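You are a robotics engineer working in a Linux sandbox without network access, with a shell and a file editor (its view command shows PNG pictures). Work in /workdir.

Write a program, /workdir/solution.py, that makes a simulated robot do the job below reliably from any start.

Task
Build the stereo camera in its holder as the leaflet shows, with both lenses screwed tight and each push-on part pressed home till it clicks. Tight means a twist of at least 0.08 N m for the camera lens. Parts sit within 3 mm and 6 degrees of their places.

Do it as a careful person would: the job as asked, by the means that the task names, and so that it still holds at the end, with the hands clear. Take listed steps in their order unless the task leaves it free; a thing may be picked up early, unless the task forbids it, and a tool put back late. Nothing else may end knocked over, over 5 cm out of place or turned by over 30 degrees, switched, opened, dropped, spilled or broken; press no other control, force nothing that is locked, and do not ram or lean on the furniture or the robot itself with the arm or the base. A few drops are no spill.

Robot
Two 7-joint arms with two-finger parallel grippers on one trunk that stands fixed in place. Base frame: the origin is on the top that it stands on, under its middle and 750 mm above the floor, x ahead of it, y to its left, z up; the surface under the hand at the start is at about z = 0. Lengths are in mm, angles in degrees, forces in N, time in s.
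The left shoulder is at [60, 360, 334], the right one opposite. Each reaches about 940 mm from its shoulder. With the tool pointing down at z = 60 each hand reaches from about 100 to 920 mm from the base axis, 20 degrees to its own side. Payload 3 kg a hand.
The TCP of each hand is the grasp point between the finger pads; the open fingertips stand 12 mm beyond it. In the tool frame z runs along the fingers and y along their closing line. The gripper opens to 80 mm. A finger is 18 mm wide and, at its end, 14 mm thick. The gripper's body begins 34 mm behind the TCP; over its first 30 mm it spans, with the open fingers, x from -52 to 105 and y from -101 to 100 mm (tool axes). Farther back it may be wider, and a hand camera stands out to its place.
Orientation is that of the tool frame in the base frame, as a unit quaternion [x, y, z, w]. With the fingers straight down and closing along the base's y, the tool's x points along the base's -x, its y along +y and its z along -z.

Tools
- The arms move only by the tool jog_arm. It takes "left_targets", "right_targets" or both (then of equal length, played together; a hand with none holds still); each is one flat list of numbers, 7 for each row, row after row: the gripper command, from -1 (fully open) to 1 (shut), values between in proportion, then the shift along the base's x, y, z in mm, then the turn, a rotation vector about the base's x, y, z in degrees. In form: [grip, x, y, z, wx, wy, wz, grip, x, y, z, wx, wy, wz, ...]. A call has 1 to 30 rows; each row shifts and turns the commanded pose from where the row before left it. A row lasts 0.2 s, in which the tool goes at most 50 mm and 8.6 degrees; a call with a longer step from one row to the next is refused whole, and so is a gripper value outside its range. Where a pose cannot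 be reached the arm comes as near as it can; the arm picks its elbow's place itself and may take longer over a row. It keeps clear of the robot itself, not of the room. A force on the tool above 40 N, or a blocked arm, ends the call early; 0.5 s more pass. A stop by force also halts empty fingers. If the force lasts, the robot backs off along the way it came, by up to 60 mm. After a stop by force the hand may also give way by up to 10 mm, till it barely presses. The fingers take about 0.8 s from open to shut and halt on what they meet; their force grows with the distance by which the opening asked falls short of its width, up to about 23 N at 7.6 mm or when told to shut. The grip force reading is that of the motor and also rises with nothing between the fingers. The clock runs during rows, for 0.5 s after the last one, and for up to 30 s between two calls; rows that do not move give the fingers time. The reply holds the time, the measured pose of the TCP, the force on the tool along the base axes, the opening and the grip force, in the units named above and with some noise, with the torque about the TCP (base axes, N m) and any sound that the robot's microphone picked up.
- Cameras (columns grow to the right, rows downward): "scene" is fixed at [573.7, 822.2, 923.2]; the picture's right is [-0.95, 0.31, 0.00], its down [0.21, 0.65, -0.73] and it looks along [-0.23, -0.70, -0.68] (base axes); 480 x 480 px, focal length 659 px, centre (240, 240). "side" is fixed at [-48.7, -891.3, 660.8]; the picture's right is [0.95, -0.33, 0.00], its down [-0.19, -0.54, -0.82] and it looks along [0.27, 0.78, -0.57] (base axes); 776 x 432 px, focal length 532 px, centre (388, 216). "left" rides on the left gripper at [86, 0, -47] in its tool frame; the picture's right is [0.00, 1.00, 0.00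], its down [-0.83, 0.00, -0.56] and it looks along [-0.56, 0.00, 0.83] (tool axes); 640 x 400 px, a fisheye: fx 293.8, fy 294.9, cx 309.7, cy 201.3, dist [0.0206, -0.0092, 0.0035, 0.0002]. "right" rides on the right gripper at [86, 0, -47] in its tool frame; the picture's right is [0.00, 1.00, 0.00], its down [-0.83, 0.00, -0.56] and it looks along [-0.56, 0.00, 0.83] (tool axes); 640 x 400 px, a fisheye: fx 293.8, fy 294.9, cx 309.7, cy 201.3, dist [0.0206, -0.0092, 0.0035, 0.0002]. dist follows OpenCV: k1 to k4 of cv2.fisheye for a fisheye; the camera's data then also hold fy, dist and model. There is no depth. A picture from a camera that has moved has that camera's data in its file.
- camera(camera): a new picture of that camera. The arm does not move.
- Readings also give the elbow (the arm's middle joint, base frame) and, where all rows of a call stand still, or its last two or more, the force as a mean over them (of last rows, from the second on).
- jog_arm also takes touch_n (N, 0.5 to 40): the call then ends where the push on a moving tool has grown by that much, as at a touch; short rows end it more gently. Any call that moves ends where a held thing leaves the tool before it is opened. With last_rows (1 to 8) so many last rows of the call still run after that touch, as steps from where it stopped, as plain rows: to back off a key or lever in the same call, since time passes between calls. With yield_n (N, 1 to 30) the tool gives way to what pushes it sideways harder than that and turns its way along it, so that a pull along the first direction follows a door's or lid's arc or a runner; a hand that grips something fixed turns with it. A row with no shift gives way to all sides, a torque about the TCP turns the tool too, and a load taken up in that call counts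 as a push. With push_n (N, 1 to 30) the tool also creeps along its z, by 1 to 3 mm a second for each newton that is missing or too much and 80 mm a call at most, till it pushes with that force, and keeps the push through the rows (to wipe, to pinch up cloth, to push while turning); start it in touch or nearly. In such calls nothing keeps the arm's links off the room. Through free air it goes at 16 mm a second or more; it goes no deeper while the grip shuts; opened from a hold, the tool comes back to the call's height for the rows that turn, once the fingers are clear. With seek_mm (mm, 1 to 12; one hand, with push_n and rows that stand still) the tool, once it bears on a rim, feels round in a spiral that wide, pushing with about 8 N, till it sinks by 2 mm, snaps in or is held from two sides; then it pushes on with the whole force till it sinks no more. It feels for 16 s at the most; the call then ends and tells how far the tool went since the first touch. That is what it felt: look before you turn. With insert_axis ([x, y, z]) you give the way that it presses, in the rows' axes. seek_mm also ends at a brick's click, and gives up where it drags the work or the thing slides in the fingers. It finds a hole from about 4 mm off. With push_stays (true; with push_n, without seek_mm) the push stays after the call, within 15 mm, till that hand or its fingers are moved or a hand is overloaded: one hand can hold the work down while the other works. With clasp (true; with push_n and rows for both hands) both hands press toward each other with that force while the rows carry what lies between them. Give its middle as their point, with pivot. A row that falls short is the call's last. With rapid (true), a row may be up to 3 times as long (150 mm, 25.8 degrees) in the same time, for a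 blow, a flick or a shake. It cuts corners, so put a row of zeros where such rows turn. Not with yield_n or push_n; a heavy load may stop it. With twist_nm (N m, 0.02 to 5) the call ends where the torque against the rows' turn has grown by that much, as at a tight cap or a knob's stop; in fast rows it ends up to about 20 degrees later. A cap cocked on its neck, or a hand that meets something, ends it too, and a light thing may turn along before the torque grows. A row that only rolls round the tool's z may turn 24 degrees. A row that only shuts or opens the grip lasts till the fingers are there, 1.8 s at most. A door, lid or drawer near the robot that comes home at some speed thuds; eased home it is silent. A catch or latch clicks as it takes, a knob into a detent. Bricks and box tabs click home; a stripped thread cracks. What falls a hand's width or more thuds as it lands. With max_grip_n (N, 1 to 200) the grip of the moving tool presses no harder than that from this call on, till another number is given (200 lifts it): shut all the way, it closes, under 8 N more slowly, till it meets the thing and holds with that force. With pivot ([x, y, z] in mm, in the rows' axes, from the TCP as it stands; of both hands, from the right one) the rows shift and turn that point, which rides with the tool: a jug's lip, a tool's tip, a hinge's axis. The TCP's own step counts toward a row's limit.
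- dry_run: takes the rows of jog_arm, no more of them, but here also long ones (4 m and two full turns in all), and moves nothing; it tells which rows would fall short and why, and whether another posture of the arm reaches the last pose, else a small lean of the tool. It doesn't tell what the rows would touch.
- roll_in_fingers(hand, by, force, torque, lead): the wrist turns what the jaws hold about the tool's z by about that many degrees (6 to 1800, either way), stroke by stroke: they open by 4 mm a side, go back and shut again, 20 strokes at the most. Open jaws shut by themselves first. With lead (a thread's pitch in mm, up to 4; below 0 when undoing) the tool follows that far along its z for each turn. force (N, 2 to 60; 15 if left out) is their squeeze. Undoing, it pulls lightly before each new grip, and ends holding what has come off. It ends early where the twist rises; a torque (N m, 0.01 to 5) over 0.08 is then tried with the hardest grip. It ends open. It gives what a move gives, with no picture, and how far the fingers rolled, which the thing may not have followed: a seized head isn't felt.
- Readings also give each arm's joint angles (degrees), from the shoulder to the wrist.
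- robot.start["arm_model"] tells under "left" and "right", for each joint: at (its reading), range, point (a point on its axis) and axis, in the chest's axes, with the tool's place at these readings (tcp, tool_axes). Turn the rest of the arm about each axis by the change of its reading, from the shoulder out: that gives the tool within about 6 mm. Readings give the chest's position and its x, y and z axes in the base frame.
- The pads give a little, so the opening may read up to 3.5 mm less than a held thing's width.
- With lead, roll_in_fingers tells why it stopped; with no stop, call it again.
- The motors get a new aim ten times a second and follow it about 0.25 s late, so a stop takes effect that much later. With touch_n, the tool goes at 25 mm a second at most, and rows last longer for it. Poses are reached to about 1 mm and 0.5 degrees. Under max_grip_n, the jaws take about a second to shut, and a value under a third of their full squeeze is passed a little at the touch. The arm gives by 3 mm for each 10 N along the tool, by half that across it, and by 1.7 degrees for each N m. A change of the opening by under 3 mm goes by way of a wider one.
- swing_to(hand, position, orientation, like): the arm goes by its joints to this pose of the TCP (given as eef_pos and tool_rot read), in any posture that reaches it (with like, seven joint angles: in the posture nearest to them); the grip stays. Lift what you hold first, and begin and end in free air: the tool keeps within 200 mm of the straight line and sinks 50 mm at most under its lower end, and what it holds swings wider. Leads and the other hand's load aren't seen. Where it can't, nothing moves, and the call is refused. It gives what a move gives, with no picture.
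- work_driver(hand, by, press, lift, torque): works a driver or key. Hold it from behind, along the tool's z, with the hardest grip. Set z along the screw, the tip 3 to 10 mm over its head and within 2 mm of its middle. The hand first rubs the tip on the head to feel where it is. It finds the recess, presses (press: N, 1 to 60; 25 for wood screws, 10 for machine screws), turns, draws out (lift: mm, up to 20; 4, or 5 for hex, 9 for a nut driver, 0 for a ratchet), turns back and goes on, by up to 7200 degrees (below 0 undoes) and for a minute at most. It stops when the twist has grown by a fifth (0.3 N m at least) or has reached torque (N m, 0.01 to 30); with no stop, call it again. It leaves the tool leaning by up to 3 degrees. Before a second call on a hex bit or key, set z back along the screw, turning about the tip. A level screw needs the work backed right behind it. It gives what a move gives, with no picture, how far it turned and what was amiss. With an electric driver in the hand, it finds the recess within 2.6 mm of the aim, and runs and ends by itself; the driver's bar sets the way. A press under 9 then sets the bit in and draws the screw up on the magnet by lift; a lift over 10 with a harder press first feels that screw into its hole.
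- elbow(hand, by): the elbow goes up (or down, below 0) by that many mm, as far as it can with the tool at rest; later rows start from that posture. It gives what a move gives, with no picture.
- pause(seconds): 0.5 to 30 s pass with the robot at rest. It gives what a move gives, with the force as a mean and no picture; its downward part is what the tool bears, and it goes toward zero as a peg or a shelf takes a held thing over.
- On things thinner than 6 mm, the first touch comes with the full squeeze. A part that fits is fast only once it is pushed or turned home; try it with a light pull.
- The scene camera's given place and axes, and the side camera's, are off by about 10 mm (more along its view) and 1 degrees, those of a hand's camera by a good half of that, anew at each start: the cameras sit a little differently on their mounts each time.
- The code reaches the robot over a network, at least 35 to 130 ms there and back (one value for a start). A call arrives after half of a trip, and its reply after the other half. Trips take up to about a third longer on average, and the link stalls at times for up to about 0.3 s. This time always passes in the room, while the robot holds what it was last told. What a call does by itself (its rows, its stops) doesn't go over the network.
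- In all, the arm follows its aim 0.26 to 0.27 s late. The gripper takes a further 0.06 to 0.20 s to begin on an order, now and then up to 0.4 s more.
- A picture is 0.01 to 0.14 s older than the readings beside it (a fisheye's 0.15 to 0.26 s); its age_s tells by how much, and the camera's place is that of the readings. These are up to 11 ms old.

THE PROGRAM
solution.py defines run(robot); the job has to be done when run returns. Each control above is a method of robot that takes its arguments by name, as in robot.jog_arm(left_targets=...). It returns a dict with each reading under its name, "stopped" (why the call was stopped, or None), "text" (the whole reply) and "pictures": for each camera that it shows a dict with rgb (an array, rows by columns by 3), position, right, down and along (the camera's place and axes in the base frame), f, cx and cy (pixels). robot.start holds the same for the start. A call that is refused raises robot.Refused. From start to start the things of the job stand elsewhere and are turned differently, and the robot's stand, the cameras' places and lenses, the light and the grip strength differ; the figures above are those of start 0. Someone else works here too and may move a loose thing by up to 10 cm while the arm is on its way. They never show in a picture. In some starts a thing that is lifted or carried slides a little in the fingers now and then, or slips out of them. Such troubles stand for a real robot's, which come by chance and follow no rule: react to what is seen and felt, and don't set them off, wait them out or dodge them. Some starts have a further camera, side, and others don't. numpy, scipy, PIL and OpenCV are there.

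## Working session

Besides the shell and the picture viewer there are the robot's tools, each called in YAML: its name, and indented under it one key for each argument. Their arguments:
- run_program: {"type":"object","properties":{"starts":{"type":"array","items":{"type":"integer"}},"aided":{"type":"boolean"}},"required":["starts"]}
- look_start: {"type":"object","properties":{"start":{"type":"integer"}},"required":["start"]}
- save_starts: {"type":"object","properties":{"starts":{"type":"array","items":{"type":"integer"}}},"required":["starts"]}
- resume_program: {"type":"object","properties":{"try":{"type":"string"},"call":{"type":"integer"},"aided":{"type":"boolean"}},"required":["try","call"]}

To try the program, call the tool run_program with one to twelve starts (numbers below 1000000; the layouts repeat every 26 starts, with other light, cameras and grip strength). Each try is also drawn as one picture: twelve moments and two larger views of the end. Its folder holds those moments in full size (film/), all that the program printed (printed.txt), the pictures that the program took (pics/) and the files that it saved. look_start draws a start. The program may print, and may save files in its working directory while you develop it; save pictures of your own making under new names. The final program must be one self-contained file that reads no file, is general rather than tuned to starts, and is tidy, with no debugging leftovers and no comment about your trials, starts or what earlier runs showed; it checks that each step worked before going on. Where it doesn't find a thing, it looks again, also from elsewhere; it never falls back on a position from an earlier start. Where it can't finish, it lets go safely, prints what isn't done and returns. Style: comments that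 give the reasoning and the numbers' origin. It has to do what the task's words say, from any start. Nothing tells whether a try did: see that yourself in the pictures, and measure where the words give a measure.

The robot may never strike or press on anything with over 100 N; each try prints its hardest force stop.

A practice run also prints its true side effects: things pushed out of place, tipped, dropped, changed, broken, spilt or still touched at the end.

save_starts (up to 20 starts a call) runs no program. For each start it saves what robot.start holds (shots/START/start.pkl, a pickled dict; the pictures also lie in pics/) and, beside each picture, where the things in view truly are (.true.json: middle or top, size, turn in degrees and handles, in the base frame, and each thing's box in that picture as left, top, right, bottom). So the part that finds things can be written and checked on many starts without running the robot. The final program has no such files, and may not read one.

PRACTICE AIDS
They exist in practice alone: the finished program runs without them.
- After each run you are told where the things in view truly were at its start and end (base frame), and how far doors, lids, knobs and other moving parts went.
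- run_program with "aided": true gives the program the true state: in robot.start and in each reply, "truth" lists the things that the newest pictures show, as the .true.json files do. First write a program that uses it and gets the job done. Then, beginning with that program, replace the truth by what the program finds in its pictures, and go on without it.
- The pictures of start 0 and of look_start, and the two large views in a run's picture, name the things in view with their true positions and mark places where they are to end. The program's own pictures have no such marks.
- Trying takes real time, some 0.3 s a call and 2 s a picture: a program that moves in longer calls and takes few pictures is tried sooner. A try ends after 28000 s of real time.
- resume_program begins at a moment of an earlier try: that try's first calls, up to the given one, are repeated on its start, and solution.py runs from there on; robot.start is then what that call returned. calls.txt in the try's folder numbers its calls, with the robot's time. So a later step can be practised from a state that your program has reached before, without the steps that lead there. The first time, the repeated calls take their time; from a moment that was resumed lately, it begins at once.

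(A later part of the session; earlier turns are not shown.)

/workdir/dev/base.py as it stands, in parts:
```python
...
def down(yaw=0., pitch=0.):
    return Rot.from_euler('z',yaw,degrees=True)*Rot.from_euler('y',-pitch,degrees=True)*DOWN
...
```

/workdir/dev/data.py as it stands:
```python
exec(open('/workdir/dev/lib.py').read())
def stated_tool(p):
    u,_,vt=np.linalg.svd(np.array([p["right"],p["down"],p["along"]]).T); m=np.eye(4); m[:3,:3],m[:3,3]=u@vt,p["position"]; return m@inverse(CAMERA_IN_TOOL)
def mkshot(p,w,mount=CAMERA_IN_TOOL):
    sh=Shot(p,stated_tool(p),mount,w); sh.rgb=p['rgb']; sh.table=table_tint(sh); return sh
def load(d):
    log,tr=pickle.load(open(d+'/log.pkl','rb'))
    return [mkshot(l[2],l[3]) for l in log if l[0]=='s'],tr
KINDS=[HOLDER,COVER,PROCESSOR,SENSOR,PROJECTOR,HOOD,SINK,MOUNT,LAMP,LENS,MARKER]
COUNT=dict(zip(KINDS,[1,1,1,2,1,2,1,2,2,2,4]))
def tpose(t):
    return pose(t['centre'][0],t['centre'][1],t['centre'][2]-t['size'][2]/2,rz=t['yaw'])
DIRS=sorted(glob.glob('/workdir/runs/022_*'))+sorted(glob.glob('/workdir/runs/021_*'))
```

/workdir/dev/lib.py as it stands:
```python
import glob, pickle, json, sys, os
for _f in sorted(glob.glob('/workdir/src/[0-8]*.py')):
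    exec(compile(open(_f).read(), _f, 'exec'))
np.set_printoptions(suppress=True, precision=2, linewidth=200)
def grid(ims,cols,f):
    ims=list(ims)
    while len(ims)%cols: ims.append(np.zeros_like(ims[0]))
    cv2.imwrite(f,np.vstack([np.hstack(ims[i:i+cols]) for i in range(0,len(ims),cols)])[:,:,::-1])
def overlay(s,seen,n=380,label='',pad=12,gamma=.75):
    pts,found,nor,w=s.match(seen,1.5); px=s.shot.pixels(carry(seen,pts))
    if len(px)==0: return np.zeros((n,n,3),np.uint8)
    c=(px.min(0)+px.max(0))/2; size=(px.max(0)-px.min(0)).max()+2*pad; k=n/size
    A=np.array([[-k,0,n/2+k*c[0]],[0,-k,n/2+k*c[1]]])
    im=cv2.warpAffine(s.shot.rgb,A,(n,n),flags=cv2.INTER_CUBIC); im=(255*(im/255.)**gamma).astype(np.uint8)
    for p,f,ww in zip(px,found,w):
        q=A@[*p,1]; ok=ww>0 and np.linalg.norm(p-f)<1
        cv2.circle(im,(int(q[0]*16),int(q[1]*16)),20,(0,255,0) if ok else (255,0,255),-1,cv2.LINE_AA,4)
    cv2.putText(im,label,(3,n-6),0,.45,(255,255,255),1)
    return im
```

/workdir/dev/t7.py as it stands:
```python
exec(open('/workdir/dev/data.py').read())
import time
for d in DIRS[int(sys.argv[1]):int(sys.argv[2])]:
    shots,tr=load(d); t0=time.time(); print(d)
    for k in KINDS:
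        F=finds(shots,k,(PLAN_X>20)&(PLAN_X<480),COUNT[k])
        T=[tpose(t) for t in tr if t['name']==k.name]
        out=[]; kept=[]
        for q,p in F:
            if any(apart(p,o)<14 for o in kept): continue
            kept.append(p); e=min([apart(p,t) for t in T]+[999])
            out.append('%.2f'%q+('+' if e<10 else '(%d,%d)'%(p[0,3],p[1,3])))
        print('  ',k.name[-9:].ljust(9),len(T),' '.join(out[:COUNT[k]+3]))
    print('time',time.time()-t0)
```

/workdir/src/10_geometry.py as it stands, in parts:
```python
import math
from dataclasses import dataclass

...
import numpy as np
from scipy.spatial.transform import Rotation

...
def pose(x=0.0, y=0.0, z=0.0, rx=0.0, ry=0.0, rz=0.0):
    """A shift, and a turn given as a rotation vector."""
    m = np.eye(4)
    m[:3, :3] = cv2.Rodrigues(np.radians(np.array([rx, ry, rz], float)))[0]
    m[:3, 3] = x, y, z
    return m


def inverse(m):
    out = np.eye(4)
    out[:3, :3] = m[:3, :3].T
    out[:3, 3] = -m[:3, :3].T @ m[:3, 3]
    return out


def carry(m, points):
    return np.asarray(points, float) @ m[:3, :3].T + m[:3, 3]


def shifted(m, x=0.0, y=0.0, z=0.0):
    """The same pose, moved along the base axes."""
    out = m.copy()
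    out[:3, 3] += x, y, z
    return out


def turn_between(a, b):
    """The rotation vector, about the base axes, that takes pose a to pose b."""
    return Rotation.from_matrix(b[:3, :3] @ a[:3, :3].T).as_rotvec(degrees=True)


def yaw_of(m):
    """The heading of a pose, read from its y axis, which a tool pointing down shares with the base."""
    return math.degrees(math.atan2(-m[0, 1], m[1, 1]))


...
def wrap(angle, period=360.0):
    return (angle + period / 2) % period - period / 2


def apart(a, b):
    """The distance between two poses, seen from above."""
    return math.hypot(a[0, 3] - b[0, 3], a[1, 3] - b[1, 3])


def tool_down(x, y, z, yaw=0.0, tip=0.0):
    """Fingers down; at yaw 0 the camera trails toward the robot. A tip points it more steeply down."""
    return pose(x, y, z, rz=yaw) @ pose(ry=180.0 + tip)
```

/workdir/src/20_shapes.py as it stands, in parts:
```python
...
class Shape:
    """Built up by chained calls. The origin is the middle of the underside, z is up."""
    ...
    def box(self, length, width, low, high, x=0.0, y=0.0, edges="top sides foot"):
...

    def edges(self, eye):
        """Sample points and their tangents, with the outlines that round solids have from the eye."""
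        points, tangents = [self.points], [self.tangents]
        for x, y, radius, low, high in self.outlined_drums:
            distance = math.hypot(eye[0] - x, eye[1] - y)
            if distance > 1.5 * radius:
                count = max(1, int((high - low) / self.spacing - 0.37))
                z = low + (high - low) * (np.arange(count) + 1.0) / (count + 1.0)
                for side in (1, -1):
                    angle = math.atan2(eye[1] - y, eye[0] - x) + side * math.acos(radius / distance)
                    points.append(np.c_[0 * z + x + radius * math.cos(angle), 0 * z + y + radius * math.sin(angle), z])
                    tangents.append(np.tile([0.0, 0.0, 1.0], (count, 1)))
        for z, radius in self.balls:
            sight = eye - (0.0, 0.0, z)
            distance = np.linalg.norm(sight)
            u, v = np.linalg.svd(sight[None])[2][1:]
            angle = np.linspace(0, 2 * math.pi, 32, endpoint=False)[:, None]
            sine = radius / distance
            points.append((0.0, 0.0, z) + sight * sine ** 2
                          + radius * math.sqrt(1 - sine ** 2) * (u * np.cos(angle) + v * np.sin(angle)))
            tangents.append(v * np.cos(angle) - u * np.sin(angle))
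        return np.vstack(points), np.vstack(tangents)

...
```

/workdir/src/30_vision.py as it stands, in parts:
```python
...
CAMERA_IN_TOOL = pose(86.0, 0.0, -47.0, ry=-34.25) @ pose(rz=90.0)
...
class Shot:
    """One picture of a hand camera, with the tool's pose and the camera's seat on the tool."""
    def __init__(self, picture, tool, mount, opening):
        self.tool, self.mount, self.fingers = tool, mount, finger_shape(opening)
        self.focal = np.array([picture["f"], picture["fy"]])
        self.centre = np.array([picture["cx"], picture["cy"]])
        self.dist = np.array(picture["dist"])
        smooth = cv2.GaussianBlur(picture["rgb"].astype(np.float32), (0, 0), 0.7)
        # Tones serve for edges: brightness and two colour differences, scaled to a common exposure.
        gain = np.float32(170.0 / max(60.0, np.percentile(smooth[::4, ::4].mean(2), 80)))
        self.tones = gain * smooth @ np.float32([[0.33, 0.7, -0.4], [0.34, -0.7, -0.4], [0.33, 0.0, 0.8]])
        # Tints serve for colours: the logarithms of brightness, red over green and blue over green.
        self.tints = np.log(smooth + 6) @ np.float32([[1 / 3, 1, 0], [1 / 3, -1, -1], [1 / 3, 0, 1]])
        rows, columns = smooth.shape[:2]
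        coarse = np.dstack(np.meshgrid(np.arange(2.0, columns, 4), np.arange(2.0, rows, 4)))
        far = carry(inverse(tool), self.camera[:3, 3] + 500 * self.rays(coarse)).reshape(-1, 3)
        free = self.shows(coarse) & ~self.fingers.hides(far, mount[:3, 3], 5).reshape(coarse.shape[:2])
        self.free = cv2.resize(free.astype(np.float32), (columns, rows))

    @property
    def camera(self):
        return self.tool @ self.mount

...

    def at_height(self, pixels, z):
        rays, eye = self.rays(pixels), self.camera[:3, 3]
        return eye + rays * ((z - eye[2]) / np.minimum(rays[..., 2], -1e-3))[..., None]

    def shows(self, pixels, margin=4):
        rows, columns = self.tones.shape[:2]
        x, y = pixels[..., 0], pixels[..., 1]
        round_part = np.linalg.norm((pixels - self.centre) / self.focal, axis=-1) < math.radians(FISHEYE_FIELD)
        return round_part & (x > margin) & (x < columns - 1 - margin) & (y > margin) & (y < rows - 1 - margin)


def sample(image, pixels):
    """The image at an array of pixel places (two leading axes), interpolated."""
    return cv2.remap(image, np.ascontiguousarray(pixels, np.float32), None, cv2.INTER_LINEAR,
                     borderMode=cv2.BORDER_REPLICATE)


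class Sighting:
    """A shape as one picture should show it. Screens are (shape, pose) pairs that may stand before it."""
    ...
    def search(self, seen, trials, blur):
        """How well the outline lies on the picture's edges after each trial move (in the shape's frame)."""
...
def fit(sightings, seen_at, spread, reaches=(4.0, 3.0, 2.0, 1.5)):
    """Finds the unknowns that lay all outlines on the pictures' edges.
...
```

```bash
cd /workdir; cat > src/35_finding.py <<'E'
# ---------------------------------------------------------------------------------------------
# Finding things: by colour in a plan of the table, then exactly by their edges
# ---------------------------------------------------------------------------------------------

CELL = 2.0                  # mm; plans cover what the arms can reach on this side of the leaflets
PLAN_X, PLAN_Y = np.meshgrid(np.arange(-60, 700, CELL, np.float32), np.arange(-760, 760, CELL, np.float32), indexing="ij")


def cells(points):
    """The plan's row and column under each point."""
    index = np.rint((np.asarray(points)[..., :2] - (PLAN_X[0, 0], PLAN_Y[0, 0])) / CELL).astype(int)
    return np.clip(index[..., 0], 0, PLAN_X.shape[0] - 1), np.clip(index[..., 1], 0, PLAN_X.shape[1] - 1)


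def around(place, radius):
    return np.hypot(PLAN_X - place[0, 3], PLAN_Y - place[1, 3]) < radius


def table_tint(shot, hue=None):
    """The table's tint in a picture. From high up it is what most of the bench shows; in a close
    picture it is told from the parts by its hue, which the same camera has seen from high up."""
    if hue is None:
        bench = np.mgrid[120:400:6, -450:450:6, 0:1].reshape(3, -1).T
        tints, weight = shot.tints_at(bench[None])
        return np.median(tints[weight > 0], axis=0)
    tints = shot.tints[::4, ::4].reshape(-1, 3)
    off = np.linalg.norm(tints[:, 1:] - hue, axis=1)
    return np.median(tints[off <= max(0.08, np.percentile(off, 5))], axis=0)


def plan_view(shots, z, window=np.s_[:, :]):
    """The tints, less the table's, as they lie in the plane at that height; steep views count most."""
    points = np.dstack([PLAN_X[window], PLAN_Y[window], 0 * PLAN_X[window] + z])
    total, weights = np.float32(0), np.float32(1e-9)
    for shot in shots:
        tints, weight = shot.tints_at(points)
        total, weights = total + weight[..., None] * (tints - shot.table), weights + weight[..., None]
    return total / weights


def likeness(tints, colour):
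    """From 0 for the table to 1 for that colour. Shade changes brightness most, so it counts least."""
    scale = np.float32([0.3, 1.0, 1.0])
    tints, colour = tints * scale, np.float32(colour) * scale
    along = tints @ colour / (colour @ colour)
    aside = np.linalg.norm(tints - np.clip(along, 0, 1.5)[..., None] * colour, axis=-1)
    return np.clip(along, 0, 1) * np.exp(-(aside / (0.1 + 0.25 * np.linalg.norm(colour))) ** 2)


def mean_between(image, outer, inner, yaw):
    """At each cell, the image's mean between two circles (diameters) or rectangles (pairs) about it."""
    reach = math.ceil(np.linalg.norm(outer) / 2 / CELL)
    grid = np.mgrid[-reach:reach + 1, -reach:reach + 1].transpose(1, 2, 0) * CELL @ pose(rz=yaw)[:2, :2]

    def within(size):
        inside = size / 2 - np.linalg.norm(grid, axis=2) if np.isscalar(size) else (np.divide(size, 2) - abs(grid)).min(2)
        return np.clip(inside / CELL + 0.5, 0, 1) * np.any(size)

    area = within(outer) - within(inner)
    return cv2.filter2D(image, -1, (area / area.sum()).astype(np.float32), borderType=cv2.BORDER_CONSTANT)


def colour_spots(shots, kind, z, allowed, most):
    """The places, best first, where the kind's patches show and their main colour ends around them."""
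    left, top, width, height = cv2.boundingRect(allowed.astype(np.uint8))
    pad = int(kind.size[0] / 2 / CELL) + 8
    window = np.s_[max(0, top - pad):top + height + pad, max(0, left - pad):left + width + pad]
    tints, x, y = plan_view(shots, z + kind.face, window), PLAN_X[window], PLAN_Y[window]
    maps = [likeness(tints, colour) for colour, _, _ in kind.patches]
    edge = kind.patches[0][1]
    best, heading = np.zeros(x.shape), np.zeros(x.shape)
    for yaw in [0] if kind.round else range(-180, 0, 5 if kind.size[0] > 100 else 15):
        means = [mean_between(m, outer, inner, yaw) for m, (_, outer, inner) in zip(maps, kind.patches)]
        means[0] -= mean_between(maps[0], np.add(edge, 18), np.add(edge, 8), yaw)
        score = np.prod(np.clip(means, 0, 1), axis=0) ** (1 / len(means)) * allowed[window]
        heading[score > best] = yaw
        best = np.maximum(best, score)
    spots = []
    while len(spots) < most and best.max() > 0.2:
        at = np.unravel_index(best.argmax(), best.shape)
        spots.append((best[at], pose(x[at], y[at], z, rz=heading[at])))
        best[np.hypot(x - x[at], y - y[at]) < 0.6 * kind.size[0] + 6] = 0
    return spots


def settle(shot, kind, guess, reach, screens=()):
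    """Slides a thing that rests at about `guess`, by up to `reach` mm, till its edges fit.
    Returns its pose and the share of its edges that were found."""
    sighting, to_camera = Sighting(shot, kind.shape, screens), inverse(shot.camera)

    def moved(start, x, y, yaw):
        return shifted(start, x, y) @ pose(0, 0, 0, *(yaw * start[2, :3]))

    turn = 0 if kind.round else 1.5 if kind.size[0] > 100 else 6
    shifts = np.linspace(-reach, reach, 13)
    trials = np.array([shifted(turned, x, y) for turned in (moved(guess, 0, 0, yaw) for yaw in {-turn, 0, turn})
                       for x in shifts for y in shifts])
    pixels_a_step = reach / 6 * shot.focal[0] / np.linalg.norm(guess[:3, 3] - shot.camera[:3, 3])
    start = trials[sighting.search(to_camera @ guess, inverse(guess) @ trials, max(1.0, 0.6 * pixels_a_step)).argmax()]
    found, share, _ = fit([sighting], lambda u: [to_camera @ moved(start, *u)], [3, 3, 3])
    return moved(start, *found), share


def finds(shots, kind, allowed, most):
    """What looks like this kind, standing as supplied: (quality, pose), best first."""
    found = []
    for colour, guess in colour_spots(shots, kind, kind.stands_at, allowed, most):
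        shot = max(shots, key=lambda s: s.tints_at(carry(guess, kind.shape.points)[None])[1].mean())
        # A nearly square part may show its colours a quarter turn off; its holes decide.
        turns = (0, 90) if 0 < abs(kind.size[0] - kind.size[1]) < 5 else (0,)
        place, share = max((settle(shot, kind, guess @ pose(rz=turn), 8) for turn in turns), key=lambda f: f[1])
        found.append((math.sqrt(colour) * share, place))
    return sorted(found, key=lambda f: -f[0])
E
python - <<'E'
s=open('/workdir/src/30_vision.py').read()
a=s.index('    def at_height'); b=s.index('    def shows')
s=s[:a]+'''    def tints_at(self, points):
        """The tints at an array of points (two leading axes), and a weight that is 0 where the picture
        doesn't show them and falls to a half at 20 degrees off the vertical."""
        sight = (points - self.camera[:3, 3]).astype(np.float32)
        pixels = self.pixels(sight @ self.camera[:3, :3].astype(np.float32))
        steep = (sight[..., 2] ** 2 / np.einsum("ijk,ijk->ij", sight, sight)) ** 6
        return sample(self.tints, pixels), steep * (sample(self.free, pixels) > 0.9)

'''+s[b:]
s=s.replace("        self.free = cv2.resize(free.astype(np.float32), (columns, rows))","        self.free = cv2.resize(free.astype(np.float32), (columns, rows))\n        self.table = None           # the table's tint; the hand that took the picture fills it in")
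s=s.replace('self.focal = np.array([picture["f"], picture["fy"]])','self.focal = np.float32([picture["f"], picture["fy"]])').replace('self.centre = np.array([picture["cx"], picture["cy"]])','self.centre = np.float32([picture["cx"], picture["cy"]])').replace('self.dist = np.array(picture["dist"])','self.dist = np.float32(picture["dist"])')
open('/workdir/src/30_vision.py','w').write(s)
s=open('/workdir/dev/t7.py').read()
s=s.replace("(PLAN_X<480),COUNT[k])","(PLAN_X<480),COUNT[k]+3)")
open('/workdir/dev/t7.py','w').write(s)
E
python dev/t7.py 0 2; python -m cProfile -s cumtime dev/t7.py 2 3 | head -45
```

```text
/workdir/runs/022_start52
   holder    0 0.63(252,-104) 0.03(273,739)
   era cover 1 0.66+ 0.16(416,110) 0.06(414,498) 0.06(27,500)
   or module 1 0.78+
   ge sensor 2 0.93+ 0.91+ 0.41(435,176) 0.41(417,118) 0.17(302,106)
   projector 1 0.66+
   lens hood 1 0.85(335,-444) 0.70+ 0.20(101,113)
   heat sink 1 0.52+ 0.23(302,-321) 0.14(380,-739) 0.11(338,-444)
   ens mount 2 0.74+ 0.71+ 0.23(418,93) 0.19(418,-45) 0.13(433,-14)
   work lamp 1 0.39+ 0.33(222,-452) 0.21(439,-409) 0.17(434,-447) 0.17(232,25)
   mera lens 2 0.67+ 0.45+ 0.32(406,-123) 0.23(400,734) 0.11(236,-218)
   ng marker 4 0.82(226,-449) 0.75+ 0.71+ 0.69+ 0.69+ 0.58(415,185) 0.45(419,130)
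time 13.528756141662598
/workdir/runs/022_start53
   holder    0 0.63(243,192) 0.17(480,423)
   era cover 1 0.60+ 0.11(39,-450) 0.11(347,435) 0.05(406,-2)
   or module 1 0.78+
   ge sensor 2 0.92+ 0.91+ 0.37(363,425) 0.36(347,483) 0.17(454,525)
   projector 1 0.70+ 0.28(486,497)
   lens hood 1 0.71+ 0.62(258,-38) 0.17(135,538)
   heat sink 1 0.67+ 0.28(88,-452) 0.17(393,-752) 0.13(259,-33)
   ens mount 2 0.72+ 0.65+ 0.26(41,-459) 0.24(349,461) 0.15(429,-173)
   work lamp 1 0.48+ 0.40(253,-137) 0.24(432,-95) 0.23(261,49) 0.21(433,-140)
   mera lens 2 0.63+ 0.57+ 0.37(344,313) 0.30(405,-11) 0.18(258,-754)
   ng marker 4 0.83(255,-138) 0.82+ 0.79+ 0.78+ 0.75+ 0.64(346,416) 0.46(367,412)
time 13.327820301055908
/workdir/runs/022_start54
   holder    0 0.64(254,-113)
   era cover 1 0.61+ 0.19(379,-215) 0.10(380,157) 0.04(423,508)
   or module 1 0.69+
   ge sensor 2 0.84+ 0.83(293,171) 0.37(392,156) 0.19(457,331) 0.16(289,150)
   projector 1 0.72(166,252)
   lens hood 1 0.86(295,-437) 0.78+ 0.26(287,267)
   heat sink 1 0.62(293,273) 0.25(272,-341) 0.24(294,-437) 0.12(312,23)
   ens mount 2 0.62(391,155) 0.38(366,270) 0.20(367,16) 0.17(205,-219) 0.17(361,-51)
   work lamp 1 0.45+ 0.41(170,-431) 0.27(412,-457) 0.26(417,-387) 0.18(415,-423)
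   mera lens 2 0.68+ 0.60(427,-281) 0.48+ 0.16(271,-226) 0.13(238,-227)
   ng marker 4 0.81+ 0.79+ 0.76+ 0.72+ 0.69(384,155) 0.55(372,165) 0.45(371,145)
time 13.335860013961792
         741948 function calls (726979 primitive calls) in 14.668 seconds

   Ordered by: cumulative time

   ncalls  tottime  percall  cumtime  percall filename:lineno(function)
    385/1    0.014    0.000   14.671   14.671 {built-in method builtins.exec}
        1    0.005    0.005   14.671   14.671 t7.py:1(<module>)
       11    0.005    0.000   13.329    1.212 35_finding.py:104(finds)
       11    0.456    0.041   10.961    0.996 35_finding.py:63(colour_spots)
      278    0.065    0.000    8.117    0.029 35_finding.py:50(mean_between)
      278    7.342    0.026    7.342    0.026 {filter2D}
       56    0.008    0.000    3.137    0.056 __init__.py:1(<module>)
1523/1221    0.003    0.000    2.368    0.002 {built-in method builtins.max}
       94    0.001    0.000    2.305    0.025 35_finding.py:111(<genexpr>)
       52    0.032    0.001    2.301    0.044 35_finding.py:86(settle)
       11    0.319    0.029    1.895    0.172 35_finding.py:31(plan_view)
      216    0.320    0.001    1.609    0.007 30_vision.py:68(tints_at)
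       52    0.093    0.002    1.187    0.023 30_vision.py:149(fit)
        1    0.000    0.000    1.163    1.163 <string>:1(<module>)
    470/6    0.007    0.000    1.107    0.184 <frozen importlib._bootstrap>:1349(_find_and_load)
    469/6    0.005    0.000    1.106    0.184 <frozen importlib._bootstrap>:1304(_find_and_load_unlocked)
    448/7    0.004    0.000    1.104    0.158 <frozen importlib._bootstrap>:911(_load_unlocked)
    363/6    0.003    0.000    1.103    0.184 <frozen importlib._bootstrap_external>:1017(exec_module)
  1103/12    0.011    0.000    1.101    0.092 <frozen importlib._bootstrap>:480(_call_with_frames_removed)
        1    0.000    0.000    1.083    1.083 10_geometry.py:1(<module>)
     1880    0.901    0.000    1.052    0.001 30_vision.py:49(pixels)
    454/7    0.002    0.000    1.014    0.145 {built-in method builtins.__import__}
       52    0.125    0.002    0.938    0.018 30_vision.py:135(search)
     7336    0.826    0.000    0.826    0.000 {method 'reduce' of 'numpy.ufunc' objects}
      208    0.097    0.000    0.758    0.004 30_vision.py:116(match)
    64/27    0.000    0.000    0.659    0.024 <frozen importlib._bootstrap_external>:1323(exec_module)
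    64/27    0.027    0.000    0.659    0.024 {built-in method _imp.exec_dynamic}
```

```bash
cd /workdir; cat > src/40_hand.py <<'E'
# ---------------------------------------------------------------------------------------------
# One arm
# ---------------------------------------------------------------------------------------------

class Trouble(Exception):
    """A step didn't work; the text says what was seen or felt."""


def rows_through(start, poses, command, step):
    """Rows that lead from start through the poses, none longer than `step` mm or the turn that goes with it."""
    rows = []
    for goal in poses:
        move = np.r_[goal[:3, 3] - start[:3, 3], turn_between(start, goal)]
        count = max(1, math.ceil(max(np.linalg.norm(move[:3]), 5.5 * np.linalg.norm(move[3:])) / step))
        rows += [[command, *(move / count)]] * count
        start = goal
    return rows


class Hand:
    def __init__(self, robot, name):
        self.robot, self.name, self.reply = robot, name, robot.start
        self.side = 1 if name == "left" else -1
        self.shoulder = np.array([60.0, 360.0 * self.side, 334.0])
        # High up in front of its own shoulder: clear of the other arm, and within the table's outline.
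        self.rest = tool_down(420, 470 * self.side, 560, 17 * self.side)
        self.mount = CAMERA_IN_TOOL.copy()      # shared with its shots, so calibration corrects them too
        self.command = 1 - self.opening / 40
        self.hue, self.offsets, self.clicks = None, [], 0

    @property
    def tool(self):
        m = np.eye(4)
        m[:3, :3] = Rotation.from_quat(self.reply[self.name + "_tool_rot"]).as_matrix()
        m[:3, 3] = self.reply[self.name + "_eef_pos"]
        return m

    @property
    def opening(self):
        return self.reply[self.name + "_grip_width"]

    @property
    def force(self):
        return np.array(self.reply[self.name + "_contact_force"])

    def polar(self, tool):
        """A tool pose as distance and bearing from the shoulder, height, yaw from that bearing, and tip."""
        x, y, z = tool[:3, 3] - self.shoulder * (1, 1, 0)
        bearing = math.degrees(math.atan2(y, x))
        tip = math.degrees(math.atan2(tool[2, 0], -tool[2, 2]))
        return np.array([math.hypot(x, y), bearing, z, wrap(yaw_of(tool) - bearing), tip])

    def from_polar(self, distance, bearing, z, yaw, tip):
        x, y = self.shoulder[:2] + distance * np.array([math.cos(math.radians(bearing)), math.sin(math.radians(bearing))])
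        return tool_down(x, y, z, bearing + yaw, tip)

    def note(self, reply):
        self.reply = reply
        self.clicks += "snap" in reply["text"] or "click" in reply["text"]
        return reply["stopped"]

    def jog(self, rows, **options):
        """Plays the rows; returns why they were stopped, if they were."""
        for first in range(0, len(rows), 30):
            flat = [float(value) for row in rows[first:first + 30] for value in row]
            if self.note(self.robot.jog_arm(**{self.name + "_targets": flat}, **options)):
                break
        return self.reply["stopped"]

    def still(self, count):
        return [[self.command, 0, 0, 0, 0, 0, 0]] * count

    def follow(self, poses, step=45.0):
        """Goes through free air, and ends at rest: a picture is up to 0.26 s older than its call."""
        if self.jog(rows_through(self.tool, poses, self.command, step) + self.still(1)):
            raise Trouble(f"the {self.name} hand was stopped on its way: {self.reply['stopped']}")

    def lower(self, depth, force, step=2.5):
        """Goes straight down until the push has grown by `force`; tells whether it did."""
        rows = rows_through(self.tool, [shifted(self.tool, z=-depth)], self.command, step)
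        return bool(self.jog(rows, touch_n=force))

    def home_in(self, goal, within):
        """Friction in the joints leaves a move 1 to 2 mm out; a few corrections take that away."""
        for _ in range(8):
            shift, turn = goal[:3, 3] - self.tool[:3, 3], turn_between(self.tool, goal)
            if math.hypot(*shift[:2]) < within and abs(shift[2]) < 1.5 and np.linalg.norm(turn) < 0.7:
                return
            part_way = shifted(self.tool, *(0.8 * shift))
            part_way[:3, :3] = pose(0, 0, 0, *(0.8 * turn))[:3, :3] @ part_way[:3, :3]
            if self.jog(rows_through(self.tool, [part_way], self.command, 10.0)):
                raise Trouble(f"the {self.name} hand met something: {self.reply['stopped']}")
        if apart(goal, self.tool) > 2.5:
            raise Trouble(f"the {self.name} hand doesn't get to its place")

    def set_opening(self, opening):
        self.command = float(np.clip(1 - opening / 40, -1, 1))
        self.jog(self.still(1))

    def could_follow(self, poses):
        """Asks the robot, which knows its joints and its own outline, whether every pose is in reach."""
        rows = rows_through(self.tool, poses[(len(poses) - 1) % (1 + len(poses) // 30)::1 + len(poses) // 30],
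                            self.command, 4000.0)
        try:
            reply = self.robot.dry_run(**{self.name + "_targets": [float(value) for row in rows for value in row]})
        except self.robot.Refused:
            return False
        return "every row is in reach" in reply["text"]

    def look(self):
        picture = self.robot.camera(camera=self.name)["pictures"][self.name]
        u, _, vt = np.linalg.svd(np.array([picture["right"], picture["down"], picture["along"]]).T)
        stated = np.eye(4)
        stated[:3, :3], stated[:3, 3] = u @ vt, picture["position"]
        # The camera's stated place follows the tool with less noise than the readings, but at a steady offset.
        tool = stated @ inverse(CAMERA_IN_TOOL)
        self.offsets.append(self.tool[:3, 3] - tool[:3, 3])
        shot = Shot(picture, shifted(tool, *np.median(self.offsets, axis=0)), self.mount, self.opening)
        shot.table = table_tint(shot, self.hue)
        if self.hue is None:
            self.hue = shot.table[1:]
        return shot
E
cat > src/50_bench.py <<'E'
# ---------------------------------------------------------------------------------------------
# What stands where, and where a hand has room
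# ---------------------------------------------------------------------------------------------

MARGINS = (1.5, 3.0, 5.0, 8.0, 15.0)        # sideways gaps that the relief is tested for
# The robot keeps its hands this far from the axes of its two columns (found with dry runs).
COLUMN_RADIUS = 103.0
COLUMNS = np.array([(60.0, 360.0), (60.0, -360.0)])
POLE = Shape().box(160, 100, 0, 400, x=-25, edges="")       # the camera pole and its clamp, between the arms


def skin(low, high, spacing):
    """Points on the faces of a box."""
    axes = [np.linspace(a, b, 2 + int((b - a) / spacing)) for a, b in zip(low, high)]
    points = np.stack(np.meshgrid(*axes), -1).reshape(-1, 3)
    return points[((points == low) | (points == high)).any(1)]


# In the tool frame, as measured in side pictures: housing, camera, the block opposite it, and the wrist.
HAND_SKIN = np.vstack([skin((-22, -102, -105), (22, 102, -31), 8), skin((70, -16, -90), (96, 16, -50), 8),
                       skin((90, -16, -90), (110, 16, -66), 8), skin((-54, -16, -82), (-22, 16, -45), 8),
                       skin((-42, -42, -290), (42, 42, -105), 14)])
# One finger, from its pad outward: 14 mm thick at the end, slanting away to 30 mm at the housing.
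FINGER_SKIN = np.vstack([skin((-9, 0, -7), (9, 14, 12), 4), skin((-10, 8, -16), (10, 21, -9), 4),
                         skin((-10, 14, -31), (10, 30, -18), 5)])


def hand_points(opening):
    finger = FINGER_SKIN + (0, opening / 2, 0)
    return np.vstack([finger, finger * (1, -1, 1), HAND_SKIN])


@dataclass(eq=False)
class Thing:
    kind: Kind
    place: np.ndarray
    seated: bool = False


class Relief:
    """The height of everything on the table. Hands come from above, so that is all they need to miss."""

    def __init__(self, walls, solids):
        heights = walls.copy()
        for shape, place in solids:
            for corners in shape.hulls():
                corners = carry(place, corners)
                patch = np.zeros_like(heights)
                outline = np.rint(16 * (corners[:, 1::-1] - (PLAN_Y[0, 0], PLAN_X[0, 0])) / CELL).astype(np.int32)
                cv2.fillConvexPoly(patch, cv2.convexHull(outline), corners[:, 2].max(), shift=4)
                heights = np.maximum(heights, patch)
        self.grown = []
        for margin in MARGINS:
            steps = np.arange(-8, 9) * CELL
            self.grown.append(cv2.dilate(heights, (np.hypot(*np.meshgrid(steps, steps)) <= margin).astype(np.uint8)))

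    def room(self, points):
        """The widest margin by which the points miss everything; 0 if they don't."""
        under, widest = cells(points), 0.0
        for margin, heights in zip(MARGINS, self.grown):
            if (points[:, 2] < heights[under] + 1.5).any():
                break
            widest = margin
        return widest

    def rise(self, points):
        """How far the points must be raised to pass everything, by the widest margin."""
        return (self.grown[-1][cells(points)] - points[:, 2]).max()


def leaflet_walls(shots, cover):
    """Heights for the two leaflet stands behind the parts, which show as broad pale areas. Either is
    270 high, leans away at 26 degrees near the table and keeps 65 mm behind its front edge at the top."""
    pale = (plan_view(shots, 0.0)[..., 2] > 0.11) & (PLAN_X > 370)
    if cover is not None:
        off = carry(inverse(cover), np.dstack([PLAN_X, PLAN_Y, 0 * PLAN_X]))
        pale &= (abs(off[..., 0]) > 150) | (abs(off[..., 1]) > 42)
    pale = cv2.morphologyEx(pale.astype(np.uint8), cv2.MORPH_CLOSE, np.ones((3, 3)))
    pale = cv2.morphologyEx(pale, cv2.MORPH_OPEN, np.ones((21, 31)))
    front = minimum_filter1d(np.where(pale, PLAN_X, 620.0).min(0), 15)
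    return np.where(PLAN_X > front + 65, 270, np.clip((PLAN_X - front + 1) / 0.49, 0, None)).astype(np.float32)


def rack_under(things):
    """The rack (280 x 40 x 16), placed by the lenses and markers that stand in it."""
    spots = np.array([t.place[:2, 3] for t in things if t.kind.stands_at])
    along = np.linalg.svd(spots - spots.mean(0))[2][0]
    spread = (spots - spots.mean(0)) @ along
    x, y = spots.mean(0) + along * (spread.max() + spread.min()) / 2
    return Shape().box(290, 42, 0, 16, edges=""), pose(x, y, rz=math.degrees(math.atan2(along[1], along[0])))
E
python - <<'E'
s=open('/workdir/src/20_shapes.py').read()
s=s.replace('''    def edges(self, eye):''','''    def hulls(self):
        """For each solid, points that span it."""
        angle = np.linspace(0, 2 * math.pi, 16, endpoint=False)
        for low, high in self.boxes:
            yield np.array(list(itertools.product(*zip(low, high))), float)
        for x, y, radius, low, high in self.drums + [(0, 0, r, z - r, z + r) for z, r in self.balls]:
            yield np.array([(x + radius * math.cos(a), y + radius * math.sin(a), z) for a in angle for z in (low, high)])

    def edges(self, eye):''')
open('/workdir/src/20_shapes.py','w').write(s)
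s=open('/workdir/src/10_geometry.py').read()
s=s.replace("import math\n","import itertools\nimport math\n").replace("from scipy.spatial","from scipy.ndimage import minimum_filter1d\nfrom scipy.spatial")
s=s.replace("A tip points it more steeply down.","A tip swings the fingers toward\n    the camera's side, so that the hand leans the other way and the camera rises.")
open('/workdir/src/10_geometry.py','w').write(s)
E
cat > dev/t8.py <<'E'
exec(open('/workdir/dev/data.py').read())
ims=[]
for d in DIRS[:12]:
    shots,tr=load(d)
    cov=[tpose(t) for t in tr if 'cover' in t['name']][0]
    W=leaflet_walls(shots,cov)
    F=plan_view(shots,0.); im=np.clip(128+F*[100,200,200],0,255).astype(np.uint8)
    e=(W>0)&(W<8); im[e]=(255,255,0)
    R=Relief(W,[(POLE,pose())]); e=(R.grown[1]>300)&(R.grown[0]<300); im[e]=(255,0,0)
    ims.append(im[::-1,::-1][20:,40:-40])
grid(ims,3,'v/m.png')
E
python dev/t8.py
```

```text
(no output)
```

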